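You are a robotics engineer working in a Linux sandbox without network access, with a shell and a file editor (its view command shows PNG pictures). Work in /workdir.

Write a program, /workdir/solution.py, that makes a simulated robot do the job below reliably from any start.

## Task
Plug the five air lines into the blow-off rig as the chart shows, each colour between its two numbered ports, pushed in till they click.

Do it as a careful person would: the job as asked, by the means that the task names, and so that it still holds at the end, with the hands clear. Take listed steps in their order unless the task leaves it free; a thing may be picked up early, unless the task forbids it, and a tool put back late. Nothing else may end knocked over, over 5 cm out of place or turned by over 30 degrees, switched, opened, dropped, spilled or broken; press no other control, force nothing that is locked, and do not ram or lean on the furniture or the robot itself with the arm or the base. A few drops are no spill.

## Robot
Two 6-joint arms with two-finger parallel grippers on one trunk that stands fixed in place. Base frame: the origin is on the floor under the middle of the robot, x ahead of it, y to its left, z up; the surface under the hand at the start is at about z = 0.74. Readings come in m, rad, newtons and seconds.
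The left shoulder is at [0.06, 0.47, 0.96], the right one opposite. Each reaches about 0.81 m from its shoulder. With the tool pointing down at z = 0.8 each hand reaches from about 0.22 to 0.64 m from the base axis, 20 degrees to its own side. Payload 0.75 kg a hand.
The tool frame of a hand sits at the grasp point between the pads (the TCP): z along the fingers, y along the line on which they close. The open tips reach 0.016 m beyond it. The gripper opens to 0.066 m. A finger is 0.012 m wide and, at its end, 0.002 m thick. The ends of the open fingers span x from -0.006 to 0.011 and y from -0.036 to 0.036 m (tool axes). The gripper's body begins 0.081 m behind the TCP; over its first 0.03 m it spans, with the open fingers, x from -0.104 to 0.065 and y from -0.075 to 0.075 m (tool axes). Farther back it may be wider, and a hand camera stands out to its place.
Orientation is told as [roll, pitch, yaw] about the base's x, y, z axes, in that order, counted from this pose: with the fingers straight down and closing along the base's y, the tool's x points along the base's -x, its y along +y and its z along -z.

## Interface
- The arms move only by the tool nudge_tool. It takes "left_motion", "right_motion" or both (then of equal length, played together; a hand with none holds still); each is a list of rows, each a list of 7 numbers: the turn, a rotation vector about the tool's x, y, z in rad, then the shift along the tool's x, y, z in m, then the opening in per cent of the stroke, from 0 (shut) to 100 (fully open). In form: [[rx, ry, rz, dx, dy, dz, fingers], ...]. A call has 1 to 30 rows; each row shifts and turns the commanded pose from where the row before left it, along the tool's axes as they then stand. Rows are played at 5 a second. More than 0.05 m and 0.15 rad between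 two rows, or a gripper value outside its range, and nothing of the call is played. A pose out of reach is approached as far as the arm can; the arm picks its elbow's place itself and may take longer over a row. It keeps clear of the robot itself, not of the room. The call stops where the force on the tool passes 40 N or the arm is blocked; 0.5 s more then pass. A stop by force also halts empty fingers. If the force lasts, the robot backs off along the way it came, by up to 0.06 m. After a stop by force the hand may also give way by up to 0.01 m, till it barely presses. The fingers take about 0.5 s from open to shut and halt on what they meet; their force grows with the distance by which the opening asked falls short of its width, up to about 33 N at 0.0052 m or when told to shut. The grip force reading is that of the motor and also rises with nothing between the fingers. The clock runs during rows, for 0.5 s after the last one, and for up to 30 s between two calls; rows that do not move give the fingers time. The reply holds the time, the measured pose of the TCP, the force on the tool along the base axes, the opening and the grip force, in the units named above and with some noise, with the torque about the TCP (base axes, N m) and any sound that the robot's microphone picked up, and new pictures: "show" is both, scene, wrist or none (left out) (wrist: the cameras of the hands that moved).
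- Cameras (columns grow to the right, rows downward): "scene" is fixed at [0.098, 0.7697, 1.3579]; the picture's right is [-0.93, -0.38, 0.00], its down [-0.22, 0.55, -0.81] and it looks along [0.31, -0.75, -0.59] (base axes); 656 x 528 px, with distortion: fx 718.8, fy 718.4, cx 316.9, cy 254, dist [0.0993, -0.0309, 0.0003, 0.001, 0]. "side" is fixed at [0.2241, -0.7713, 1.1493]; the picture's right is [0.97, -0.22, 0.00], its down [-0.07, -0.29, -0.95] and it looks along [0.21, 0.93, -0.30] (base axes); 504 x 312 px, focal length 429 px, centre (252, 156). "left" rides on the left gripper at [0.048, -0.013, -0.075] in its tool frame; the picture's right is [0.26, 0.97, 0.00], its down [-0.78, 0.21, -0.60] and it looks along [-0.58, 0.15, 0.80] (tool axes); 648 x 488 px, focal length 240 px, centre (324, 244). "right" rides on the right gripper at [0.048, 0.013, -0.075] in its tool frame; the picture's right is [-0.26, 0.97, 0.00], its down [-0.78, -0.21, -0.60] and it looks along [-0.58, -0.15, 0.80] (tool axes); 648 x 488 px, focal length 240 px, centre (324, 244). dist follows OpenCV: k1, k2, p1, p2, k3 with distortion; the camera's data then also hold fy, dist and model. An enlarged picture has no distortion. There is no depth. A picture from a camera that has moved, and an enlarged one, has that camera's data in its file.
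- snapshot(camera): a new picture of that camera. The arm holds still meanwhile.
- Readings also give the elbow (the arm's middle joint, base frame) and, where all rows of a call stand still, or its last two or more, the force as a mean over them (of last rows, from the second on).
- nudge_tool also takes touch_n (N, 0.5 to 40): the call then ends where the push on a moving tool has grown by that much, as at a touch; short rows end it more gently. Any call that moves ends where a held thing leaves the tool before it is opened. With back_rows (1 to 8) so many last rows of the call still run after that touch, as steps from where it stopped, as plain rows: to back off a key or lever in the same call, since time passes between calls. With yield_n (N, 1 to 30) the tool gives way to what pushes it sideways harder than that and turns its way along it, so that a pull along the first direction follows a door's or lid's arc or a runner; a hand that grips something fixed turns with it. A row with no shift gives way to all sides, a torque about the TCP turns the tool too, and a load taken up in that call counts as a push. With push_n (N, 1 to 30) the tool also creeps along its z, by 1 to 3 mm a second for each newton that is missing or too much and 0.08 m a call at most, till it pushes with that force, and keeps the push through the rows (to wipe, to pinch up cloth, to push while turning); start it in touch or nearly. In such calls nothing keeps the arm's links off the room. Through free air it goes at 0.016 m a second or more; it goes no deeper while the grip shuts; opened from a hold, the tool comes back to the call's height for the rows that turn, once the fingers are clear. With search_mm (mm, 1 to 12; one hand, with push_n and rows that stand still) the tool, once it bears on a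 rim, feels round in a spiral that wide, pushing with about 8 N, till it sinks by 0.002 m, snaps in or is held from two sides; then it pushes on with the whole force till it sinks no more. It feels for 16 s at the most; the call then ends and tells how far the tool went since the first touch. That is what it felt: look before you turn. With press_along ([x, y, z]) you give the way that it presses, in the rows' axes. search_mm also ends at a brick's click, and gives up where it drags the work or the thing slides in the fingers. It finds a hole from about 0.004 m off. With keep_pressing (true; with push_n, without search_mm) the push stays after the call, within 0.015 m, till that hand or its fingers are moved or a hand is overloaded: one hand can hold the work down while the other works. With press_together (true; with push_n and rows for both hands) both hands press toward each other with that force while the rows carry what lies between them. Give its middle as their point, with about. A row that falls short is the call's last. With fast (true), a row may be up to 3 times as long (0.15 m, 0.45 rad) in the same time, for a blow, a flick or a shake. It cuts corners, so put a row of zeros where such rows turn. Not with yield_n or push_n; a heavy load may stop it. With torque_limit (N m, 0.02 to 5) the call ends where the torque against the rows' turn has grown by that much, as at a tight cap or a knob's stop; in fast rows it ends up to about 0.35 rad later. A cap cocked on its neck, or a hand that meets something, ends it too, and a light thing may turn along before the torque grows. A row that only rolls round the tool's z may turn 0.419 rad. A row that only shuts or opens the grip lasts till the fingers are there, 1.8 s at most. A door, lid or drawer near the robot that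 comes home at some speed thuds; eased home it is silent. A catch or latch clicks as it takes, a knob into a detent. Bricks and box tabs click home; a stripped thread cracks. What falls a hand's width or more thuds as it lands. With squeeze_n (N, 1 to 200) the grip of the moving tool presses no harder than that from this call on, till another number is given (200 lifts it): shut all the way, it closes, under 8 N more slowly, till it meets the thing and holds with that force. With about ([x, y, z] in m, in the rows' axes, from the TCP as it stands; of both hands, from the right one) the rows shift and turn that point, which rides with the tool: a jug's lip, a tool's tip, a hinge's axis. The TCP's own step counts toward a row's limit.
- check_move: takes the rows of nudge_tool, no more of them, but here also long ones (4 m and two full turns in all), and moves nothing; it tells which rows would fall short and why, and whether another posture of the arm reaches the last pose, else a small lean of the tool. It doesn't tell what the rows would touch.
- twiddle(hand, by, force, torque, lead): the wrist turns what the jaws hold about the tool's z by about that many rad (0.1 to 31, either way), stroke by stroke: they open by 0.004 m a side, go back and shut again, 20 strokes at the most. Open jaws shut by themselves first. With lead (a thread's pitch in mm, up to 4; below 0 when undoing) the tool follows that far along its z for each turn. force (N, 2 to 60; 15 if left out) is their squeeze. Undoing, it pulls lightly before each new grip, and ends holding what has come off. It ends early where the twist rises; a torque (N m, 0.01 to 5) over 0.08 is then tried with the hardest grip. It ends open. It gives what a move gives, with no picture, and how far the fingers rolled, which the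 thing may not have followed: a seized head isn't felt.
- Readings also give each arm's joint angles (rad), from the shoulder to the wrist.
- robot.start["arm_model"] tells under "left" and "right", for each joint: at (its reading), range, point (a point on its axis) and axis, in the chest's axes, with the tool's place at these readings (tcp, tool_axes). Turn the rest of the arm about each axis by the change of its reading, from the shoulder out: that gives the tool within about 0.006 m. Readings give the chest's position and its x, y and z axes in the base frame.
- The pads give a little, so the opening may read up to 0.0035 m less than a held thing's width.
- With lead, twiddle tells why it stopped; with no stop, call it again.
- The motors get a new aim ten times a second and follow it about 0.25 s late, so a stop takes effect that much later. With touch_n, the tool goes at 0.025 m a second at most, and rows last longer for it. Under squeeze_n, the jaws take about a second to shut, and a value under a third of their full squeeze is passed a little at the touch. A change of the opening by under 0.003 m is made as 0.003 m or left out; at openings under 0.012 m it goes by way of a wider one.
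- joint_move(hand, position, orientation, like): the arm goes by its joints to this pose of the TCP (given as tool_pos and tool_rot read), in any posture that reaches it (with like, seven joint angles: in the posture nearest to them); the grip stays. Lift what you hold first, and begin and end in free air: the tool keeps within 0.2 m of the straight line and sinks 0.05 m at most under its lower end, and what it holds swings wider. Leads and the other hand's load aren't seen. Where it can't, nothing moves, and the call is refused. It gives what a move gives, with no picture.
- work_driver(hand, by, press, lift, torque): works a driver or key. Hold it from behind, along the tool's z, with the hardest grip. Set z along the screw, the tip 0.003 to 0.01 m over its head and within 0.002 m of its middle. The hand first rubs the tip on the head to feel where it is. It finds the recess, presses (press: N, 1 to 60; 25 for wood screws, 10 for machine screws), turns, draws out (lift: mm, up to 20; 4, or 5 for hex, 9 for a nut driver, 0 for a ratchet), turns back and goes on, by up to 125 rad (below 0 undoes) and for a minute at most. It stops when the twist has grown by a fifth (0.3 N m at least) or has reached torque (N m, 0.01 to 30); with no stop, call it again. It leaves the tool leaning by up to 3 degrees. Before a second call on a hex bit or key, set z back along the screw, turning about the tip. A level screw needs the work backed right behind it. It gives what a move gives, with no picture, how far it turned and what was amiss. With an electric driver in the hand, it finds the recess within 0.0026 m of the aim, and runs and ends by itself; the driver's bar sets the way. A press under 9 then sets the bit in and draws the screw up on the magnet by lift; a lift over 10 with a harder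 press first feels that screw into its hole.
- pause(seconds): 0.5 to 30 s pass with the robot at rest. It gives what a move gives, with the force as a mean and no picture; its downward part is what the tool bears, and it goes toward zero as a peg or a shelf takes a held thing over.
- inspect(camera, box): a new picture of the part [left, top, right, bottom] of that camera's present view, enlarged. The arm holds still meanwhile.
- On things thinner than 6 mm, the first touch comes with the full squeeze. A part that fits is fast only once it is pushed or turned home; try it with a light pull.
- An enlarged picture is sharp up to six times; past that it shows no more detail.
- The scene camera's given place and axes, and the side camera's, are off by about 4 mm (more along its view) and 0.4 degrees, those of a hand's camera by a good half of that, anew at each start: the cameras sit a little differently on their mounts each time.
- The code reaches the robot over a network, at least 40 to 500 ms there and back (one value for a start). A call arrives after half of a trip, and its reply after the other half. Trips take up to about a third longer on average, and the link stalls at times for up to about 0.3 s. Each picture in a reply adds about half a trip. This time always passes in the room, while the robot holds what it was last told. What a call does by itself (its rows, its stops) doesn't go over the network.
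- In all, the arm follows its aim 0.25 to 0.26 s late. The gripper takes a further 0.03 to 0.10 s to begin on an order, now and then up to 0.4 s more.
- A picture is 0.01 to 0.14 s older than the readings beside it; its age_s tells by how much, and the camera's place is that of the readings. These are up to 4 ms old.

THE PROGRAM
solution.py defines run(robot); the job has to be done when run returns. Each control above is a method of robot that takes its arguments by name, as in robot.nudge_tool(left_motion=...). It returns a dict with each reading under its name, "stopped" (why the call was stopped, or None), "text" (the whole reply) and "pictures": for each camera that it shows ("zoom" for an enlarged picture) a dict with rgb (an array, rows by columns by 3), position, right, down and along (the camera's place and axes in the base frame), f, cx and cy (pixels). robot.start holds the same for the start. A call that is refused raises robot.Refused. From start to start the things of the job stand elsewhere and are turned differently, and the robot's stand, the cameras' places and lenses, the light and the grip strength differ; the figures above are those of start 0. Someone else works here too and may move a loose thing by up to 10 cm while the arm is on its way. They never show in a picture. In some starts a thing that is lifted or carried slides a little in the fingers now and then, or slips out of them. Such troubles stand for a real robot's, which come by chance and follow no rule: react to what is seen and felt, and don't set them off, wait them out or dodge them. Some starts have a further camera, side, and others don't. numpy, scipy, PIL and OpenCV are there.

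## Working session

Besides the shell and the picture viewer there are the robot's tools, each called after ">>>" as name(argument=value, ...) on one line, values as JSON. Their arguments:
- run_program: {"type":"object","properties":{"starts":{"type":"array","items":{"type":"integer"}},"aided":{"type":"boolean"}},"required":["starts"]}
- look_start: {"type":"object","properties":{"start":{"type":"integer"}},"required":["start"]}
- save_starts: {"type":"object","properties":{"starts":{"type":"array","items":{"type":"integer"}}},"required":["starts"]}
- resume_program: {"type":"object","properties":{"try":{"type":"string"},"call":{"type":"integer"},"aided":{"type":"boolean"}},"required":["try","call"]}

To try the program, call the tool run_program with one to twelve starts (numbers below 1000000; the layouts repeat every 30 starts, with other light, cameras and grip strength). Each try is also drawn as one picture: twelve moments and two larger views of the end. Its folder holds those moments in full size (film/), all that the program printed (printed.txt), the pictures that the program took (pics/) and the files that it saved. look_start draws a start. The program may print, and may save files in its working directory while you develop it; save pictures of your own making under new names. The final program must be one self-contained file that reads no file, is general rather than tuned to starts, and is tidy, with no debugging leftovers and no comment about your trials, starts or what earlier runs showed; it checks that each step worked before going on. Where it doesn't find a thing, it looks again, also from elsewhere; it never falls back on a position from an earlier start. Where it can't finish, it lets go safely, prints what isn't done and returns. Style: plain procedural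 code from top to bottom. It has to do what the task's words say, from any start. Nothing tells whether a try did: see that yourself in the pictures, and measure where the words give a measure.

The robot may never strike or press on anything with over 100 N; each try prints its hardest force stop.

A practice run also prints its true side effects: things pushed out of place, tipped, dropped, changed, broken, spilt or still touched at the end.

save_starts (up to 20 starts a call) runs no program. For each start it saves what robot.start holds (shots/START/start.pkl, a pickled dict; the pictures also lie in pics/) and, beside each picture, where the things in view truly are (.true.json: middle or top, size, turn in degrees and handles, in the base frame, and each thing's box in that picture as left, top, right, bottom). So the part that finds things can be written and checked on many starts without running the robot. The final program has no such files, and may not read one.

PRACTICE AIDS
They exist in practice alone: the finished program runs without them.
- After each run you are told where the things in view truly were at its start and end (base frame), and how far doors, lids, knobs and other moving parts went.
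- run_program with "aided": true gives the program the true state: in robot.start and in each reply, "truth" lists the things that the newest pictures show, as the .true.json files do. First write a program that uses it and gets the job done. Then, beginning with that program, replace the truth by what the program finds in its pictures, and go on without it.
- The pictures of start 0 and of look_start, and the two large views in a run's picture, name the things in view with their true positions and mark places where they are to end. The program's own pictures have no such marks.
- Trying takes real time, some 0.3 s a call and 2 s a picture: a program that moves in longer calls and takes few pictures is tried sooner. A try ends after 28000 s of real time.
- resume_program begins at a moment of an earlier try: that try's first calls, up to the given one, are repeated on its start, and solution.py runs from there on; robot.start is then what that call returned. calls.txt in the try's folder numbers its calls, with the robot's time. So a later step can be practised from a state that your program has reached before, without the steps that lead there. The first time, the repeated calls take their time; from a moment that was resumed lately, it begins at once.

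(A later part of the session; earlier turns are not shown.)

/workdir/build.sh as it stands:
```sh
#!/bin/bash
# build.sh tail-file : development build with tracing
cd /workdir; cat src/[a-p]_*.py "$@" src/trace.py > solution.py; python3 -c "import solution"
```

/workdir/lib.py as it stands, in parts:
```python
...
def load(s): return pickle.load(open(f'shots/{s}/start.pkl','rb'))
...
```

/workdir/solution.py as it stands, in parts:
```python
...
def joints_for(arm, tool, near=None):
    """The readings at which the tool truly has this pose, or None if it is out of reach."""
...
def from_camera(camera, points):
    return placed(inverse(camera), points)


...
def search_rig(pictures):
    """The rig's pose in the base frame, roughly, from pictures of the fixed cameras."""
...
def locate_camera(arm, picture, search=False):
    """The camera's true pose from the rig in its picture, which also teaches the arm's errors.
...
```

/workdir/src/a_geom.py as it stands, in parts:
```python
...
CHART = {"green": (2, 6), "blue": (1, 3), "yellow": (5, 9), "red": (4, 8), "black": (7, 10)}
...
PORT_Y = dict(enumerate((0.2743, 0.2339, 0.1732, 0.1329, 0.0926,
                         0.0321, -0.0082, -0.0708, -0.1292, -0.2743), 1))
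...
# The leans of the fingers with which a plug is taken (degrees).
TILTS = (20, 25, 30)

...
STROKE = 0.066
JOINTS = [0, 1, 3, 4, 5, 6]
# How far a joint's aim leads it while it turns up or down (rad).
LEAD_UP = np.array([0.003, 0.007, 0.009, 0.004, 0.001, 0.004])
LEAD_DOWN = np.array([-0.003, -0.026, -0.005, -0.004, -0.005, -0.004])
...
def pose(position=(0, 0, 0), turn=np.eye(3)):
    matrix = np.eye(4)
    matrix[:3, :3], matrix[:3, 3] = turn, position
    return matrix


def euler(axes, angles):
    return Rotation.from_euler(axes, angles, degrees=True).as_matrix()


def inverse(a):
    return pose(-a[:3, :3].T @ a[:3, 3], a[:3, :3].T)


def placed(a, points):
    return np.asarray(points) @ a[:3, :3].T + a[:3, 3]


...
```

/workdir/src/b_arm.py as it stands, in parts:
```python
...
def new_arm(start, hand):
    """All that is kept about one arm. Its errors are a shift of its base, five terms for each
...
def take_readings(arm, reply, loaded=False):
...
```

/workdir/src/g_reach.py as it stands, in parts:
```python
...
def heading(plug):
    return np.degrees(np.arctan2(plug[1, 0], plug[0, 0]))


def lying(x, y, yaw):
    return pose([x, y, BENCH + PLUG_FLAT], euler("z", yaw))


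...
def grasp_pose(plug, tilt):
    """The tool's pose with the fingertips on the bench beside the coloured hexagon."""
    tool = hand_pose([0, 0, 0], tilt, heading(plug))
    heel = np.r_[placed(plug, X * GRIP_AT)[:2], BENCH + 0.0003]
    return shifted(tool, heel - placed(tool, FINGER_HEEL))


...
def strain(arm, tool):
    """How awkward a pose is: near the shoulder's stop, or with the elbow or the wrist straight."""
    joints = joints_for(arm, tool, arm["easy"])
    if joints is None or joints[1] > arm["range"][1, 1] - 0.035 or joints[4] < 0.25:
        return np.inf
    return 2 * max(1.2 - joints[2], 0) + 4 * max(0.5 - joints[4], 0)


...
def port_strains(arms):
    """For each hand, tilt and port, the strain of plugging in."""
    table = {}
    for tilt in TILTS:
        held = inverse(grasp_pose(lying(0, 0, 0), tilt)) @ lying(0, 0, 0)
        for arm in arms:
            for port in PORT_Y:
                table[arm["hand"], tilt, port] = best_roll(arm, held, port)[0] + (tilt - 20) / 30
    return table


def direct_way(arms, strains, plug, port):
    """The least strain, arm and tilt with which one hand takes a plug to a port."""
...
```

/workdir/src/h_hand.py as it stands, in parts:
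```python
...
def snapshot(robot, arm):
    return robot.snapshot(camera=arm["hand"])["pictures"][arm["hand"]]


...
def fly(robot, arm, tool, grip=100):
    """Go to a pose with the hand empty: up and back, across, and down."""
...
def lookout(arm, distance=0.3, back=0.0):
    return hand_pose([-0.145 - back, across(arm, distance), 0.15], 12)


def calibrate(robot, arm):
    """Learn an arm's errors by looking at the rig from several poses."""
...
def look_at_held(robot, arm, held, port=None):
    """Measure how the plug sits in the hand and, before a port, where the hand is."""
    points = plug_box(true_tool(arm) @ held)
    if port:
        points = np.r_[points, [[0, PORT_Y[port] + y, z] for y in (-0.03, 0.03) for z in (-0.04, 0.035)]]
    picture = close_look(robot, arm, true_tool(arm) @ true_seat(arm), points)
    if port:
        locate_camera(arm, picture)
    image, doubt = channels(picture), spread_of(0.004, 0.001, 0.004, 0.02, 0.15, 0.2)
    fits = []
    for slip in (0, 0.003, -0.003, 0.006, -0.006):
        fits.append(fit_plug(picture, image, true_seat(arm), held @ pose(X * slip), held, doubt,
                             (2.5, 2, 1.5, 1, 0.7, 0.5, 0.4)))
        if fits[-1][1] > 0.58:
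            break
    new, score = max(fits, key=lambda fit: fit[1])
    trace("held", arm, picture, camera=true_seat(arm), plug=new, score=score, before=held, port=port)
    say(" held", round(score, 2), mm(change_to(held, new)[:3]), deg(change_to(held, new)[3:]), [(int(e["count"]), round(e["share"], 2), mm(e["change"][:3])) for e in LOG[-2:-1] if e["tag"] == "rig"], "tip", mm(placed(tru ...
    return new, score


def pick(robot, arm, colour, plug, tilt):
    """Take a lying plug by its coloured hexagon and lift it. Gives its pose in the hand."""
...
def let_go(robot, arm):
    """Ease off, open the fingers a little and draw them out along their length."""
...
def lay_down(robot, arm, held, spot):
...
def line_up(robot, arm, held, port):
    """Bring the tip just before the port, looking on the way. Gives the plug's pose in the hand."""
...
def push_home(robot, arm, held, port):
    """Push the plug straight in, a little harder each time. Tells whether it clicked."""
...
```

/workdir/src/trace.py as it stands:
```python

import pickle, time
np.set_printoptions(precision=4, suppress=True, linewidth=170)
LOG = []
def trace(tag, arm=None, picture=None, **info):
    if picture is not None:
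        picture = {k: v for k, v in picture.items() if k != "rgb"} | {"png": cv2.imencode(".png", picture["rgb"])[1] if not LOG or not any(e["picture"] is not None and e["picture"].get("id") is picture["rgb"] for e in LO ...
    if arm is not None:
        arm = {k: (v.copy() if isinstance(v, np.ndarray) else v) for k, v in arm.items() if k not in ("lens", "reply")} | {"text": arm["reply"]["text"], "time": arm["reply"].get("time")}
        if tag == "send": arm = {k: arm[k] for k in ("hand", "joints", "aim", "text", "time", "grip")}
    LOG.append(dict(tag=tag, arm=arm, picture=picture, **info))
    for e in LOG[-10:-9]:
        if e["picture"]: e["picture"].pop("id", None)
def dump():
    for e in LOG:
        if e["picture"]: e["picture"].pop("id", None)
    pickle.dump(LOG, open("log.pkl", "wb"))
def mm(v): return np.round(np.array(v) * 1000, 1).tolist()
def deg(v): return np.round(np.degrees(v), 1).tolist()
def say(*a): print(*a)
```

```bash
cd /workdir; python3 - <<'E'
import re
s=open('src/b_arm.py').read()
s=re.sub(r'            "easy":.*\n','',s); open('src/b_arm.py','w').write(s)
s=open('src/a_geom.py').read()
s=s.replace("JOINTS = [0, 1, 3, 4, 5, 6]\n","JOINTS = [0, 1, 3, 4, 5, 6]\nEASY_JOINTS = np.array([0.7, 0.6, 1.4, 0.0, 1.0, 0.7])\n"); open('src/a_geom.py','w').write(s)
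s=open('src/g_reach.py').read()
s=s.replace('arm["easy"]','EASY_JOINTS'); open('src/g_reach.py','w').write(s)
E
cat > exp3.py <<'E'

def survey(robot, arms, last, rig):
    found = {}
    for arm in sorted(arms, key=lambda a: a is not last):
        for distance in ((0.04, 0.3) if arm is last else (None,)):
            if distance: fly(robot, arm, lookout(arm, distance))
            reply = robot.snapshot(camera=arm["hand"]); picture = reply["pictures"][arm["hand"]]
            camera, ok = locate_camera(arm, picture)
            trace("survey", arm, picture, camera=camera, truth=reply["truth"], ok=ok, rig=rig)
            for t in reply["truth"]:
                if t["name"].endswith("plug"): found[tuple(np.round(t["centre"], 2))] = t
    plugs = []
    for t in found.values():
        plug = inverse(rig) @ pose(t["centre"], euler("z", t["yaw"] - 90)) @ pose(-0.0015 * X)
        if plug[2, 3] < -0.015 and all(np.linalg.norm((plug - p)[:3, 3]) > 0.008 for _, p in plugs):
            plugs.append((t["name"].split()[0], lying(*plug[:2, 3], heading(plug))))
    return plugs

def clearance(spot, others, done):
    points = placed(spot, np.outer(np.linspace(-0.025, 0.025, 5), X))[:, :2]
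    things = [placed(p, np.outer(np.linspace(-0.14, 0.025, 18), X))[:, :2] for p in others] + [np.c_[np.linspace(-0.18, 0, 18), [PORT_Y[k]] * 18] for k in done]
    return min([np.linalg.norm(points[:, None] - t, axis=2).min() for t in things] + [0.05])

def relay(arms, strains, plug, port, others, done):
    best = (np.inf,)
    for arm in arms:
        for tilt in TILTS[:2]:
            first = strain(arm, grasp_pose(plug, tilt))
            if not np.isfinite(first): continue
            other = [a for a in arms if a is not arm]
            spots = [lying(x - rig_x, arm["base"][1, 3] + y, yaw) for rig_x in [-arm["base"][0, 3]] for x in (0.37, 0.40, 0.43) for y in (-0.06, -0.03, 0, 0.03, 0.06) for yaw in (-20, 0, 20) if x - rig_x < -0.06]
            spots = sorted(((40 * max(0.035 - clearance(s, others, done), 0) + 3 * np.linalg.norm((s - plug)[:2, 3]) + abs(heading(s) - 10 * arm["side"] * -1) / 100, i, s) for i, s in enumerate(spots)))
            for c, _, spot in spots:
                if c > best[0]: break
                c += 0.3 * (first + strain(arm, grasp_pose(spot, tilt)))
                if c < best[0]:
                    c += direct_way(other, strains, spot, port)[0]
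                    if c < best[0]: best = (c, arm, tilt, spot)
            break
    return best

def choose(arms, strains, plugs, done):
    options = []
    for colour, plug in plugs:
        ports = [k for k in CHART[colour] if k not in done]
        mates = [p for c, p in plugs if c == colour and p is not plug]
        for port in ports:
            cost, arm, tilt = direct_way(arms, strains, plug, port)
            others = [p for c, p in plugs if p is not plug]
            lane = sum(np.clip((0.035 - abs(p[1, 3] - PORT_Y[port])) / 0.015, 0, 1) for p in others)
            extra = 1.5 * lane
            if mates and len(ports) == 2:
                side = from_camera(plug, mates[0][:3, 3])[1] < 0
                extra += 6 * abs(plug[1, 3] - PORT_Y[port]) + 2 * (side != (port == min(ports)))
            options.append([min(cost, 3.5) + extra, cost, colour, plug, port, arm, tilt, others])
    _, cost, colour, plug, port, arm, tilt, others = min(options, key=lambda o: o[0])
    if cost > 3.5:
        way = relay(arms, strains, plug, port, others, done)
        if way[0] + 2 < cost: return colour, plug, port, way[1], way[2], way[3]
    return colour, plug, port, arm, tilt, None

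def job(robot):
    start = robot.start
    arms = [new_arm(start, h) for h in ("left", "right")]
    rig, score = search_rig([start["pictures"][c] for c in ("scene", "side") if c in start["pictures"]])
    say(rig[:3, 3], score)
    for arm in arms: arm["base"] = inverse(rig); take_readings(arm, start); arm["aim"] = arm["joints"]
    for arm in arms: fly(robot, arm, lookout(arm))
    for arm in arms:
        calibrate(robot, arm); fly(robot, arm, lookout(arm))
    strains = port_strains(arms)
    done, last = set(), arms[1]
    for turn in range(18):
        plugs = survey(robot, arms, last, rig)
        if len(done) == 10 or not plugs: break
        colour, plug, port, arm, tilt, spot = choose(arms, strains, plugs, done)
        if arm is None: say("no way", colour, port); break
        say("==", turn, colour, port, arm["hand"], tilt, mm(plug[:2, 3]), int(heading(plug)), "relay to %s" % (mm(spot[:2, 3]) + [int(heading(spot))]) if spot is not None else "", "t", arm["reply"]["time"])
        last = arm
        try:
            held = pick(robot, arm, colour, plug, tilt)
            if spot is not None:
                lay_down(robot, arm, held, spot); continue
            held = line_up(robot, arm, held, port)
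            clicked = push_home(robot, arm, held, port)
            look_at_held(robot, arm, held, port)
            let_go(robot, arm); done.add(port)
            say("RESULT", port, arm["hand"], clicked)
        except Trouble as trouble:
            say("TROUBLE", trouble)
            let_go(robot, arm)

def run(robot):
    try: job(robot)
    finally:
        dump()
        open("say.txt", "w").write("\n".join(SAID))
        print("\n".join(l for l in SAID if l.startswith(("TROUBLE", "no way")) or l.endswith("False")))
E
sed -i 's/^def say.*/SAID = []\ndef say(*a): SAID.append(" ".join(map(str, a))); trace("say", text=SAID[-1])/' src/trace.py
sed -i 's/for e in LOG\[-2:-1\] if/for e in LOG[-2:-1] if/' src/h_hand.py
./build.sh exp3.py; cat > t18.py <<'E'
from solution import *
lay=pickle.load(open('layouts.pkl','rb'))
for s in (0,10,15):
    st=pickle.load(open(f'shots/{s}/start.pkl','rb')); rig,th=lay[s]
    arms=[new_arm(st,h) for h in ('left','right')]
    for a in arms: a['base']=inverse(rig)
    t=time.time(); strains=port_strains(arms); print(time.time()-t)
    for h in ('left','right'): print(h,[round(min(strains[h,t,k] for t in TILTS),1) for k in PORT_Y])
    plugs=[(t['name'].split()[0],inverse(rig)@pose(t['centre'],euler('z',t['yaw']-90))) for t in th if t['name'].endswith('plug')]
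    done=set()
    while plugs:
        t=time.time(); colour,plug,port,arm,tilt,spot=choose(arms,strains,plugs,done)
        print(colour,port,arm and arm['hand'],tilt,None if spot is None else (mm(spot[:2,3]),int(heading(spot))),round(time.time()-t,1))
        plugs=[(c,p) for c,p in plugs if p is not plug]
        if spot is not None: plugs.append((colour,spot))
        else: done.add(port)
E
python3 t18.py
```

```text
0.7149109840393066
left [np.float64(0.0), 0.0, 0.0, 0.0, 0.0, 0.1, np.float64(0.3), np.float64(0.9), np.float64(1.7), inf]
right [inf, inf, inf, inf, inf, np.float64(2.0), np.float64(1.3), np.float64(0.7), 0.1, 0.0]
black 10 right 20 None 0.2
blue 3 left 20 None 0.2
yellow 5 left 20 None 0.2
blue 1 left 20 None 0.2
yellow 9 right 25 None 0.2
black 7 right 25 None 0.2
green 6 left 20 None 0.1
red 8 right 20 None 0.1
green 2 None None None 0.0
red 4 right 20 ([-174.0, -56.0], 0) 0.1
red 4 left 20 None 0.0
0.7555208206176758
left [0.0, 0.0, 0.1, np.float64(0.3), np.float64(0.7), np.float64(1.3), np.float64(2.0), inf, inf, inf]
right [inf, inf, np.float64(2.0), np.float64(1.3), np.float64(0.8), np.float64(0.3), 0.1, 0.0, 0.0, np.float64(0.2)]
green 2 left 20 None 0.3
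blue 1 left 20 None 0.2
red 8 right 20 None 0.2
yellow 9 right 20 None 0.2
red 4 right 25 None 0.2
yellow 5 right 20 None 0.1
green 6 left 20 None 0.1
blue 3 right 20 None 0.1
black 10 None None None 0.1
black 7 None None None 0.0
0.8389523029327393
left [np.float64(0.2), np.float64(0.1), 0.0, 0.0, 0.0, 0.0, 0.1, np.float64(0.4), np.float64(1.0), inf]
right [inf, inf, inf, inf, inf, inf, inf, np.float64(1.3), np.float64(0.7), 0.0]
green 2 left 20 None 0.2
blue 1 left 20 None 0.2
red 4 left 20 None 0.1
red 8 left 30 None 0.1
blue 3 left 20 None 0.1
yellow 5 left 20 None 0.1
green 6 left 20 None 0.1
yellow 9 left 20 None 0.1
black 10 right 20 None 0.0
black 7 right 20 ([-178.0, -172.0], 0) 0.1
black 7 left 25 None 0.0
```

```bash
cd /workdir; cat > t17.py <<'E'
from solution import *
st=pickle.load(open(f'shots/0/start.pkl','rb'))
a=new_arm(st,'left'); a['base']=pose([0,0,-0.7795])
for tilt in (10,15,20):
  for x in (0.36,0.42,0.48):
    row=[]
    for y in (0.2,0.3,0.39):
        r=[]
        for yaw in (-40,-15,15,40):
            q=joints_for(a,grasp_pose(lying(x,y,yaw),tilt),EASY_JOINTS); r.append('%5.2f/%5.2f'%(q[4],q[3]) if q is not None else 'None')
        row.append(' '.join(r))
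    print(tilt,x,' | '.join(row))
lay=pickle.load(open('layouts.pkl','rb'))
for c in ('green','black'):
    print(c,[(round(t['centre'][0],2),round(t['centre'][1],2),int(t['yaw']-90)) for s in range(30) for t in [max([t for t in lay[s][1] if t['name']==c+' air plug'],key=lambda t:abs(t['centre'][1]))]])
E
python3 t17.py
```

```text
10 0.36  0.45/-0.02  0.49/-0.18  0.60/-0.27  0.70/-0.27 |  0.33/ 0.11  0.34/-0.15  0.43/-0.32  0.53/-0.34 |  0.29/ 0.29  0.26/ 0.00  0.31/-0.32  0.41/-0.39
10 0.42  0.55/ 0.02  0.58/-0.13  0.68/-0.23  0.79/-0.24 |  0.45/ 0.11  0.44/-0.08  0.52/-0.24  0.62/-0.28 |  0.42/ 0.22  0.38/ 0.02  0.42/-0.22  0.51/-0.30
10 0.48  0.68/ 0.04  0.69/-0.09  0.78/-0.19  0.89/-0.22 |  0.58/ 0.11  0.56/-0.04  0.63/-0.19  0.73/-0.24 |  0.55/ 0.18  0.50/ 0.03  0.54/-0.16  0.62/-0.24
15 0.36  0.31/-0.03  0.39/-0.36  0.56/-0.45  0.73/-0.40 |  0.20/ 0.28  0.22/-0.36  0.38/-0.58  0.54/-0.52 |  0.21/ 0.67  0.12/ 0.00  0.24/-0.70  0.39/-0.65
15 0.42  0.42/ 0.04  0.46/-0.25  0.62/-0.38  0.79/-0.37 |  0.32/ 0.24  0.31/-0.17  0.45/-0.44  0.61/-0.45 |  0.32/ 0.45  0.24/ 0.06  0.32/-0.45  0.47/-0.51
15 0.48  0.54/ 0.07  0.56/-0.17  0.71/-0.32  0.88/-0.33 |  0.45/ 0.21  0.43/-0.09  0.54/-0.34  0.70/-0.38 |  0.45/ 0.33  0.37/ 0.06  0.43/-0.31  0.57/-0.41
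20 0.36  0.17/-0.08  0.30/-0.66  0.55/-0.64  0.76/-0.52 |  0.10/ 0.93  0.13/-1.00  0.37/-0.88  0.57/-0.68 |  0.19/ 1.35 -0.03/-0.02  0.22/-1.26  0.41/-0.91
20 0.42  0.28/ 0.08  0.35/-0.45  0.59/-0.56  0.81/-0.49 |  0.21/ 0.53  0.19/-0.41  0.40/-0.70  0.61/-0.61 |  0.26/ 0.84  0.10/ 0.19  0.26/-0.84  0.46/-0.74
20 0.48  0.40/ 0.13  0.44/-0.29  0.65/-0.47  0.88/-0.45 |  0.34/ 0.39  0.29/-0.17  0.47/-0.54  0.68/-0.53 |  0.36/ 0.58  0.23/ 0.13  0.34/-0.56  0.54/-0.61
green [(0.42, 0.31, -12), (0.52, 0.25, -20), (0.49, 0.32, -37), (0.4, 0.24, 2), (0.47, 0.3, -26), (0.41, 0.33, -34), (0.5, 0.18, 15), (0.48, 0.24, -30), (0.42, 0.28, 12), (0.47, 0.21, 3), (0.41, 0.14, -26), (0.48, 0.24, 29), (0.45, 0.3, -5), (0.49, 0.24, -8), (0.46, 0.29, -18), (0.49, 0.34, -2), (0.5, 0.31, 23), (0.49, 0.26, 14), (0.4, 0.16, -24), (0.46, 0.39, -39), (0.43, 0.23, -1), (0.41, 0.26, 1), (0.48, 0.34, -9), (0.43, 0.23, 2), (0.4, 0.21, -4), (0.43, 0.15, 21), (0.48, 0.27, 28), (0.47, 0.23, 30), (0.4, 0.29, -15), (0.45, 0.25, 2)]
black [(0.4, -0.17, -31), (0.5, -0.21, 12), (0.51, -0.19, 2), (0.51, -0.22, 38), (0.4, -0.23, 24), (0.4, -0.16, -31), (0.43, -0.32, -26), (0.44, -0.22, 16), (0.49, -0.24, -18), (0.41, -0.29, -17), (0.42, -0.32, 23), (0.42, -0.23, 4), (0.39, -0.23, -6), (0.51, -0.24, -4), (0.44, -0.26, 2), (0.52, -0.2, 1), (0.5, -0.28, -8), (0.47, -0.34, -9), (0.41, -0.34, -13), (0.39, -0.12, -9), (0.5, -0.24, -7), (0.47, -0.25, -2), (0.47, -0.22, 22), (0.49, -0.24, 19), (0.48, -0.33, -36), (0.4, -0.38, -28), (0.43, -0.26, 3), (0.5, -0.25, 34), (0.51, -0.21, 13), (0.49, -0.22, 7)]
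```

```bash
cd /workdir; sed -i 's/TILTS = (20, 25, 30)/TILTS = (10, 15, 20, 25, 30)/' src/a_geom.py; sed -i 's|+ (tilt - 20) / 30|+ (tilt / 15 - 1.3) ** 2|; s/joints\[4\] < 0.25/joints[4] < 0.2/' src/g_reach.py; sed -i 's/for tilt in TILTS\[:2\]/for tilt in (20, 25, 15, 30, 10)/' exp3.py; ./build.sh exp3.py; python3 t18.py | grep -v '^left\|^right' | tr '\n' ';'
```

```text
1.2832231521606445;black 10 right 20 None 0.4;blue 3 left 20 None 0.3;yellow 5 left 20 None 0.3;green 2 left 15 None 0.2;blue 1 left 15 None 0.2;green 6 left 15 None 0.2;yellow 9 right 25 None 0.2;black 7 right 25 None 0.2;red 8 right 25 None 0.1;red 4 right 20 ([-174.0, -56.0], 0) 0.2;red 4 left 20 None 0.0;1.2584953308105469;green 2 left 15 None 0.4;black 10 right 15 None 0.3;blue 1 left 20 None 0.3;red 8 right 20 None 0.2;yellow 9 right 20 None 0.2;red 4 right 25 None 0.2;black 7 right 15 None 0.1;yellow 5 right 20 None 0.1;green 6 left 20 None 0.1;blue 3 right 20 None 0.0;1.3763129711151123;green 2 left 15 None 0.3;blue 1 left 15 None 0.3;red 4 left 20 None 0.3;red 8 left 30 None 0.2;blue 3 left 15 None 0.2;yellow 5 left 20 None 0.2;green 6 left 15 None 0.1;yellow 9 left 20 None 0.1;black 10 right 20 None 0.1;black 7 right 20 ([-178.0, -172.0], 0) 0.2;black 7 left 25 None 0.0;
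```

>>> run_program(starts=[0,10,14,15], aided=true)

```text
start 0: the program ran to its end; ended at 519 s after 388 calls; force stops 2, the hardest at 40 N; side effects: none; picture: runs/012_start0/film.png
truly, at the start (base frame, m): green air line middle [0.302, 0.312, 0.743]; green air plug middle [0.425, 0.311, 0.747], turned 78.0 degrees; green air plug middle [0.415, 0.264, 0.747], turned 78.0 degrees; blue air line middle [0.321, 0.208, 0.743]; blue air plug middle [0.444, 0.201, 0.747], turned 76.0 degrees; blue air plug middle [0.432, 0.155, 0.747], turned 76.0 degrees; yellow air line middle [0.342, 0.015, 0.743]; yellow air plug middle [0.428, 0.103, 0.747], turned 129.0 degrees; yellow air plug middle [0.453, 0.063, 0.747], turned 125.0 degrees; red air line middle [0.348, -0.113, 0.743]; red air plug middle [0.429, -0.02, 0.747], turned 124.0 degrees; red air plug middle [0.459, -0.059, 0.747], turned 127.0 degrees; black air line middle [0.305, -0.088, 0.745]; black air plug middle [0.422, -0.127, 0.747], turned 61.0 degrees; black air plug middle [0.398, -0.169, 0.747], turned 59.0 degrees; bored steel block middle [0.342, -0.335, 0.758], turned -87.0 degrees
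truly, at the end (base frame, m): green air line middle [0.422, 0.191, 0.759]; green air plug middle [0.531, 0.29, 0.78], turned 90.0 degrees; green air plug middle [0.531, 0.09, 0.78], turned 90.0 degrees; blue air line middle [0.441, 0.322, 0.771]; blue air plug middle [0.531, 0.33, 0.78], turned 90.0 degrees; blue air plug middle [0.531, 0.23, 0.78], turned 90.0 degrees; yellow air line middle [0.422, 0.043, 0.761]; yellow air plug middle [0.531, 0.15, 0.78], turned 89.0 degrees; yellow air plug middle [0.526, -0.069, 0.78], turned 88.0 degrees; red air line middle [0.424, 0.083, 0.758]; red air plug middle [0.531, 0.19, 0.78], turned 90.0 degrees; red air plug middle [0.531, -0.012, 0.78], turned 91.0 degrees; black air line middle [0.431, -0.083, 0.76]; black air plug middle [0.525, 0.049, 0.78], turned 92.0 degrees; black air plug middle [0.531, -0.214, 0.78], turned 90.0 degrees; bored steel block middle [0.432, -0.345, 0.758], turned -174.0 degrees
RESULT 7 right False
RESULT 9 left False

start 10: the program ran to its end; ended at 550 s after 476 calls; force stops 6, the hardest at 47 N; side effects: none; picture: runs/012_start10/film.png
truly, at the start (base frame, m): green air line middle [0.293, 0.172, 0.743]; green air plug middle [0.412, 0.141, 0.747], turned 64.0 degrees; green air plug middle [0.391, 0.098, 0.747], turned 64.0 degrees; blue air line middle [0.37, -0.036, 0.743]; blue air plug middle [0.465, 0.035, 0.747], turned 105.0 degrees; blue air plug middle [0.493, -0.006, 0.747], turned 117.0 degrees; yellow air line middle [0.337, -0.078, 0.746]; yellow air plug middle [0.462, -0.068, 0.747], turned 81.0 degrees; yellow air plug middle [0.45, -0.116, 0.747], turned 85.0 degrees; red air line middle [0.317, -0.137, 0.743]; red air plug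 middle [0.432, -0.181, 0.747], turned 58.0 degrees; red air plug middle [0.407, -0.222, 0.747], turned 58.0 degrees; black air line middle [0.3, -0.349, 0.743]; black air plug middle [0.402, -0.28, 0.747], turned 113.0 degrees; black air plug middle [0.42, -0.324, 0.747], turned 113.0 degrees; bored steel block middle [0.342, -0.485, 0.758], turned -87.0 degrees
truly, at the end (base frame, m): green air line middle [0.419, 0.043, 0.761]; green air plug middle [0.531, 0.14, 0.78], turned 89.0 degrees; green air plug middle [0.526, -0.059, 0.78], turned 88.0 degrees; blue air line middle [0.413, 0.128, 0.761]; blue air plug middle [0.531, 0.18, 0.78], turned 90.0 degrees; blue air plug middle [0.531, 0.08, 0.78], turned 89.0 degrees; yellow air line middle [0.425, -0.111, 0.761]; yellow air plug middle [0.531, 0.0, 0.78], turned 91.0 degrees; yellow air plug middle [0.531, -0.22, 0.78], turned 90.0 degrees; red air line middle [0.41, -0.153, 0.75]; red air plug middle [0.517, -0.192, 0.747], turned 59.0 degrees; red air plug middle [0.531, -0.161, 0.78], turned 88.0 degrees; black air line middle [0.434, -0.231, 0.763]; black air plug middle [0.531, -0.1, 0.78], turned 90.0 degrees; black air plug middle [0.531, -0.364, 0.78], turned 90.0 degrees; air line chart middle [0.735, -0.066, 0.873], turned -87.0 degrees
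TROUBLE the fingers missed the plug
TROUBLE the fingers missed the plug
TROUBLE the fingers missed the plug
TROUBLE the fingers missed the plug
RESULT 6 left False
TROUBLE the fingers missed the plug
TROUBLE the fingers missed the plug
TROUBLE the fingers missed the plug
TROUBLE the fingers missed the plug
TROUBLE the fingers missed the plug

start 14: the program ran to its end; ended at 252 s after 200 calls; force stops 0; side effects: none; picture: runs/012_start14/film.png
truly, at the start (base frame, m): green air line middle [0.333, 0.305, 0.743]; green air plug middle [0.456, 0.29, 0.747], turned 72.0 degrees; green air plug middle [0.441, 0.245, 0.747], turned 72.0 degrees; blue air line middle [0.36, 0.196, 0.743]; blue air plug middle [0.483, 0.184, 0.747], turned 73.0 degrees; blue air plug middle [0.469, 0.138, 0.747], turned 73.0 degrees; yellow air line middle [0.363, 0.084, 0.743]; yellow air plug middle [0.486, 0.085, 0.747], turned 79.0 degrees; yellow air plug middle [0.477, 0.038, 0.747], turned 79.0 degrees; red air line middle [0.351, -0.125, 0.743]; red air plug middle [0.472, -0.103, 0.747], turned 89.0 degrees; red air plug middle [0.472, -0.151, 0.747], turned 89.0 degrees; black air line middle [0.319, -0.235, 0.743]; black air plug middle [0.439, -0.207, 0.747], turned 92.0 degrees; black air plug middle [0.441, -0.255, 0.747], turned 92.0 degrees; bored steel block middle [0.342, -0.385, 0.758], turned -87.0 degrees
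truly, at the end (base frame, m): green air line middle [0.333, 0.305, 0.743]; green air plug middle [0.456, 0.29, 0.747], turned 72.0 degrees; green air plug middle [0.441, 0.245, 0.747], turned 72.0 degrees; blue air line middle [0.36, 0.196, 0.743]; blue air plug middle [0.483, 0.184, 0.747], turned 73.0 degrees; blue air plug middle [0.469, 0.138, 0.747], turned 73.0 degrees; yellow air line middle [0.363, 0.084, 0.743]; yellow air plug middle [0.486, 0.085, 0.747], turned 79.0 degrees; yellow air plug middle [0.477, 0.038, 0.747], turned 79.0 degrees; red air line middle [0.351, -0.125, 0.743]; red air plug middle [0.472, -0.103, 0.747], turned 89.0 degrees; red air plug middle [0.472, -0.151, 0.747], turned 89.0 degrees; black air line middle [0.319, -0.235, 0.743]; black air plug middle [0.439, -0.207, 0.747], turned 92.0 degrees; black air plug middle [0.441, -0.255, 0.747], turned 92.0 degrees; bored steel block middle [0.432, -0.395, 0.758], turned -174.0 degrees
TROUBLE the plug is not where it was seen
TROUBLE the plug is not where it was seen
TROUBLE the plug is not where it was seen
TROUBLE the plug is not where it was seen
TROUBLE the plug is not where it was seen
TROUBLE the plug is not where it was seen
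TROUBLE the plug is not where it was seen
TROUBLE the plug is not where it was seen
TROUBLE the plug is not where it was seen
TROUBLE the plug is not where it was seen
TROUBLE the plug is not where it was seen
TROUBLE the plug is not where it was seen
TROUBLE the plug is not where it was seen
TROUBLE the plug is not where it was seen
TROUBLE the plug is not where it was seen
TROUBLE the plug is not where it was seen
TROUBLE the plug is not where it was seen
TROUBLE the plug is not where it was seen

start 15: the program ran to its end; ended at 487 s after 404 calls; force stops 14, the hardest at 56 N; side effects: none; picture: runs/012_start15/film.png
truly, at the start (base frame, m): green air line middle [0.364, 0.32, 0.743]; green air plug middle [0.487, 0.338, 0.747], turned 88.0 degrees; green air plug middle [0.482, 0.29, 0.747], turned 85.0 degrees; blue air line middle [0.309, 0.234, 0.743]; blue air plug middle [0.436, 0.236, 0.747], turned 81.0 degrees; blue air plug middle [0.419, 0.189, 0.747], turned 78.0 degrees; yellow air line middle [0.395, 0.191, 0.745]; yellow air plug middle [0.507, 0.142, 0.747], turned 55.0 degrees; yellow air plug middle [0.481, 0.101, 0.747], turned 55.0 degrees; red air line middle [0.387, 0.021, 0.743]; red air plug middle [0.508, 0.046, 0.747], turned 90.0 degrees; red air plug middle [0.508, -0.002, 0.747], turned 90.0 degrees; black air line middle [0.397, -0.173, 0.743]; black air plug middle [0.517, -0.147, 0.747], turned 91.0 degrees; black air plug middle [0.519, -0.195, 0.747], turned 91.0 degrees; bored steel block middle [0.342, -0.285, 0.758], turned -87.0 degrees
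truly, at the end (base frame, m): green air line middle [0.439, 0.261, 0.767]; green air plug middle [0.531, 0.34, 0.78], turned 90.0 degrees; green air plug middle [0.531, 0.14, 0.78], turned 91.0 degrees; blue air line middle [0.415, 0.318, 0.759]; blue air plug middle [0.531, 0.38, 0.78], turned 90.0 degrees; blue air plug middle [0.531, 0.28, 0.78], turned 90.0 degrees; yellow air line middle [0.409, 0.223, 0.744]; yellow air plug middle [0.523, 0.177, 0.747], turned 53.0 degrees; yellow air plug middle [0.474, 0.109, 0.747], turned 38.0 degrees; red air line middle [0.433, 0.168, 0.765]; red air plug middle [0.531, 0.24, 0.78], turned 90.0 degrees; red air plug middle [0.53, 0.038, 0.78], turned 89.0 degrees; black air line middle [0.397, -0.173, 0.743]; black air plug middle [0.517, -0.147, 0.747], turned 91.0 degrees; black air plug middle [0.519, -0.195, 0.747], turned 91.0 degrees; bored steel block middle [0.432, -0.295, 0.758], turned -174.0 degrees
TROUBLE the plug slipped while it was carried
TROUBLE the plug slipped while it was carried
TROUBLE the fingers missed the plug
TROUBLE the fingers missed the plug
TROUBLE the fingers missed the plug
TROUBLE the fingers missed the plug
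TROUBLE the fingers missed the plug
TROUBLE the fingers missed the plug
TROUBLE the fingers missed the plug
TROUBLE the fingers missed the plug
TROUBLE the fingers missed the plug
TROUBLE the fingers missed the plug
```

```bash
cd /workdir; grep -v '^   ' runs/012_start0/say.txt | grep -v '^ held' | cut -c1-150; awk '/== .* 7 right/,/RESULT/' runs/012_start0/say.txt | cut -c1-200;  awk '/== .* 9 left/,/RESULT/' runs/012_start0/say.txt | cut -c1-200
```

```text
[0.544  0.056  0.7795] 115.55129386782647
== 0 black 10 right 20 [-147.3, -224.2] -31  t 47.3
 lying 0.63 [1.5, -2.8, -1.0] [-0.9, -0.1, -0.2]
 at grasp [0.5, 0.4, 1.4] [0.0, 0.0, 0.1] [-3.4, -3.7, 4.9]
 width 0.0149 33.0
 roll 0 0.0 [0.59, 0.57, 1.72, -0.28, 0.59, 0.87]
RESULT 10 right True
== 1 blue 3 left 20 [-113.5, 99.4] -13  t 27.2
 lying 0.67 [0.4, -1.5, 0.0] [0.2, 0.6, -0.3]
 at grasp [0.8, -0.8, 1.3] [-0.1, 0.0, 0.3] [-2.7, 4.0, 5.0]
 width 0.015 33.2
 roll 0 0.0 [0.57, 0.58, 1.69, -0.28, 0.67, 0.81]
RESULT 3 left True
== 2 yellow 5 left 20 [-117.2, 46.1] 39  t 142.6
 lying 0.69 [0.6, -2.3, -0.1] [-0.2, 0.8, -0.1]
 at grasp [1.6, -2.0, 2.1] [-0.8, -0.6, 0.3] [4.0, -4.2, 4.1]
 width 0.0146 32.6
 roll 0 0.0 [0.7, 0.7, 1.45, -0.27, 0.79, 0.86]
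RESULT 5 left True
== 3 green 2 left 15 [-120.5, 255.3] -12  t 190.2
 lying 0.64 [0.2, 0.4, -0.6] [0.2, -0.7, -0.4]
 at grasp [0.0, -0.5, -0.9] [-0.3, -0.6, -0.2] [4.0, -0.9, 5.4]
 width 0.015 32.6
 roll 0 0.0 [0.43, 0.54, 1.77, -0.17, 0.66, 0.59]
RESULT 2 left True
== 4 blue 1 left 15 [-78.0, 143.1] -46  t 235.5
 lying 0.64 [0.7, -1.0, 0.2] [0.6, 0.8, 0.8]
 at grasp [0.3, -0.9, 0.9] [-0.4, -0.7, 0.1] [4.4, -2.0, 4.8]
 width 0.0149 33.4
 roll 0 0.0 [0.35, 0.5, 1.84, -0.16, 0.61, 0.5]
RESULT 1 left True
== 5 green 6 left 15 [-108.9, 167.2] -53  t 285.0
 lying 0.61 [1.6, -0.5, -0.4] [-0.5, -0.4, -0.6]
 at grasp [-0.1, -0.6, 0.1] [-0.5, -0.8, -0.1] [3.5, -2.1, 4.6]
 width 0.015 33.1
 roll -15 0.21 [0.71, 0.77, 1.35, 0.04, 0.7, 0.75]
RESULT 6 left True
== 6 red 8 right 20 [-86.2, -115.9] 37  t 93.3
 lying 0.72 [1.3, -2.8, -0.6] [0.0, -0.4, -0.4]
 at grasp [1.3, 0.0, 0.5] [-0.5, 0.3, -0.1] [-9.7, -11.0, 5.4]
 width 0.015 32.4
 roll 30 0.69 [0.75, 0.81, 1.35, 0.39, 0.38, 0.57]
RESULT 8 right True
== 7 red 4 left 20 [-47.4, -52.6] -15  t 335.7
 lying 0.66 [1.6, -2.0, -0.6] [0.0, 0.6, 0.1]
 at grasp [-0.4, 0.2, -0.8] [-1.0, -1.4, 0.1] [-0.1, 0.9, 7.6]
 width 0.0148 32.8
 roll 0 0.0 [0.66, 0.62, 1.61, -0.34, 0.68, 0.93]
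RESULT 4 left True
== 8 black 7 right 20 [-113.2, -147.9] 39  t 380.4
 lying 0.64 [1.0, -3.3, -0.9] [0.0, -0.7, 0.4]
 at grasp [0.2, -1.0, -0.2] [-0.0, -0.2, 0.3] [-2.0, -2.0, 4.5]
 width 0.015 32.6
 roll 30 1.36 [0.84, 0.96, 1.04, 0.19, 0.53, 0.88]
RESULT 7 right False
== 9 yellow 9 left 25 [-82.4, 2.5] -19  t 429.9
 lying 0.66 [0.4, -2.0, 0.3] [0.5, 1.0, 0.1]
 at grasp [-0.4, -0.1, -0.0] [0.4, 0.3, 0.0] [-8.9, 11.7, 5.2]
 width 0.0149 33.4
 roll -30 1.66 [0.9, 1.03, 0.92, -0.08, 0.56, 1.09]
RESULT 9 left False
== 8 black 7 right 20 [-113.2, -147.9] 39  t 380.4
 lying 0.64 [1.0, -3.3, -0.9] [0.0, -0.7, 0.4]
 at grasp [0.2, -1.0, -0.2] [-0.0, -0.2, 0.3] [-2.0, -2.0, 4.5]
 width 0.015 32.6
 held 0.6 [-0.4, 0.1, -0.3] [1.2, -1.4, -2.2] [] tip [-92.3, -136.5, 22.1] [37.7, 1.8]
 roll 30 1.36 [0.84, 0.96, 1.04, 0.19, 0.53, 0.88]
 held 0.58 [0.0, 0.0, -0.0] [0.2, 0.5, -0.1] [(53, np.float64(0.65), [0.2, 0.4, 0.2])] tip [-21.1, -2.5, -2.0] [0.2, -0.4]
 held 0.59 [-0.0, -0.0, 0.1] [0.1, -0.2, -0.0] [(49, np.float64(0.46), [-0.2, 0.1, -0.1])] tip [-9.7, 0.2, -0.2] [-0.1, -0.3]
 held 0.58 [-0.1, -0.0, 0.1] [0.2, -0.3, -0.0] [(39, np.float64(0.5), [0.1, 0.3, -0.2])] tip [-3.0, 0.4, 0.9] [-0.3, -0.1]
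   start [-3.0, 0.4, 0.9] [-0.3, -0.1] None [0.22, -0.26, -0.07] [-1.0, 4.0, -4.1, 5.7, 0.3, -3.9]  []
   in [1.0, -0.4, -0.2] [-0.4, -0.1] [-17.57, -17.39, 3.2] [0.17, -0.3, -0.07] [-0.9, 5.2, -8.0, 6.8, 3.2, -6.0]  []
   in [2.4, 0.1, -0.4] [-0.4, -0.4] [-20.51, -20.01, 4.68] [0.17, -0.31, -0.14] [-2.7, 5.4, -6.8, 6.7, -3.8, -9.5]  []
   0 [4.3, -0.0, -0.2] [-0.5, -0.5] [-21.78, -19.49, 3.58] [0.22, -0.27, -0.06] [-10.1, -1.7, 1.8, 0.7, -12.8, -7.3]  []
   1 [5.3, -0.0, -0.4] [-0.4, -0.5] [-23.7, -17.43, 2.84] [0.22, -0.23, -0.02] [-18.3, -5.4, 2.9, -4.9, -16.4, -3.2]  []
   2 [7.4, -0.6, 0.0] [-0.5, -0.4] [-21.81, -13.79, 1.29] [0.02, 0.17, 0.12] [-25.4, -7.5, -0.9, -10.0, -12.9, -1.1]  []
   3 [8.4, -0.5, 0.3] [-0.6, -0.5] [-27.56, -17.3, 1.05] [0.25, -0.19, 0.06] [-32.4, -8.9, -1.0, -13.1, -17.7, -3.1]  []
   4 [9.2, -0.6, 0.1] [-0.4, -0.5] [-31.93, -19.53, 1.51] [0.41, -0.03, -0.06] [-39.5, -10.9, 2.0, -15.2, -26.9, -0.2]  []
   5 [9.7, -0.4, -0.1] [-0.3, -0.6] [-11.38, 3.43, 1.97] [-0.28, 0.44, 0.18] [-45.6, -9.3, -7.0, -26.6, -22.8, 8.7]  []
   6 [9.9, -0.1, -0.2] [-0.4, -0.8] [-35.26, -20.08, 0.76] [0.11, -0.41, -0.06] [0.0, 0.0, 0.0, 0.0, 0.0, 0.0] stopped in row 3 (right hand): the force on the tool passed its limit  []
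 held 0.48 [0.6, 0.1, -1.1] [-0.2, 2.1, 1.2] [(32, np.float64(0.52), [0.0, 0.2, 0.2])] tip [9.0, -0.2, -0.2] [-0.3, -3.2]
RESULT 7 right False
== 9 yellow 9 left 25 [-82.4, 2.5] -19  t 429.9
 lying 0.66 [0.4, -2.0, 0.3] [0.5, 1.0, 0.1]
 at grasp [-0.4, -0.1, -0.0] [0.4, 0.3, 0.0] [-8.9, 11.7, 5.2]
 width 0.0149 33.4
 held 0.67 [0.4, -0.0, 1.0] [-0.1, -1.3, 0.6] [] tip [-58.3, -11.8, 19.8] [-19.5, 0.3]
 roll -30 1.66 [0.9, 1.03, 0.92, -0.08, 0.56, 1.09]
 held 0.59 [0.1, -0.0, -0.0] [0.0, 0.7, -0.1] [(29, np.float64(0.55), [-0.7, -0.7, -0.1])] tip [-23.3, -2.8, 3.7] [-0.5, -0.4]
 held 0.57 [-0.2, 0.1, 0.4] [0.3, -0.7, 0.2] [(24, np.float64(0.46), [-0.2, -0.1, -0.1])] tip [-9.7, -0.5, -0.6] [-0.4, 0.3]
 held 0.56 [-0.0, 0.1, 0.2] [-0.3, -0.5, 0.2] [(18, np.float64(0.32), [-0.1, -0.1, -0.0])] tip [-2.2, 0.7, 0.6] [-0.2, 0.7]
   start [-2.2, 0.7, 0.6] [-0.2, 0.7] None [-0.26, -0.25, 0.0] [-4.4, 10.2, -3.8, -2.0, 3.5, -0.7]  []
   in [1.1, 0.2, 0.3] [-0.2, 0.7] [-19.19, 21.66, 3.65] [-0.25, -0.24, -0.01] [-4.0, 9.8, -2.4, -3.7, 2.1, 0.5]  []
   in [1.6, -0.4, -0.5] [-0.1, 0.3] [-23.58, 25.73, 6.11] [-0.21, -0.3, 0.1] [-6.7, 12.3, -7.0, -5.6, -0.4, -4.2]  []
   0 [3.6, -0.3, -0.4] [-0.3, 0.5] [-20.32, 19.52, 4.21] [-0.12, -0.01, 0.04] [-15.8, 2.9, 5.2, -9.8, -9.7, 2.5]  []
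   1 [6.2, -0.1, 0.2] [-0.2, 0.9] [-5.94, -0.26, 1.1] [0.25, 0.38, -0.03] [-24.8, 0.0, 1.9, -10.2, -0.1, 0.5]  []
   2 [6.6, -0.3, 0.2] [-0.4, 0.7] [-25.94, 19.29, 1.93] [-0.23, -0.2, -0.17] [-34.3, -2.8, 8.4, -18.2, -10.8, 7.0]  []
   3 [7.3, -0.1, 0.1] [-0.4, 0.7] [-24.13, 14.08, 2.69] [-0.04, 0.23, -0.23] [-44.6, -3.7, 8.4, -22.1, -12.7, 6.9]  []
   4 [8.4, 0.1, 0.5] [-0.4, 1.0] [-19.23, 4.2, 2.58] [0.15, 0.46, -0.21] [-55.2, -1.7, 1.2, -19.0, -6.8, 1.5]  []
   5 [9.2, 0.3, 0.2] [-0.7, 1.0] [-33.52, 18.34, 3.45] [0.04, -0.02, 0.08] [0.0, 0.0, 0.0, 0.0, 0.0, 0.0] stopped in row 3 (left hand): the force on the tool passed its limit a []
 held 0.52 [-0.1, 0.1, 0.4] [0.1, -1.5, 0.6] [(11, np.float64(0.23), [0.0, -0.2, 0.0])] tip [9.5, 0.4, 0.6] [-0.5, 2.6]
RESULT 9 left False
```

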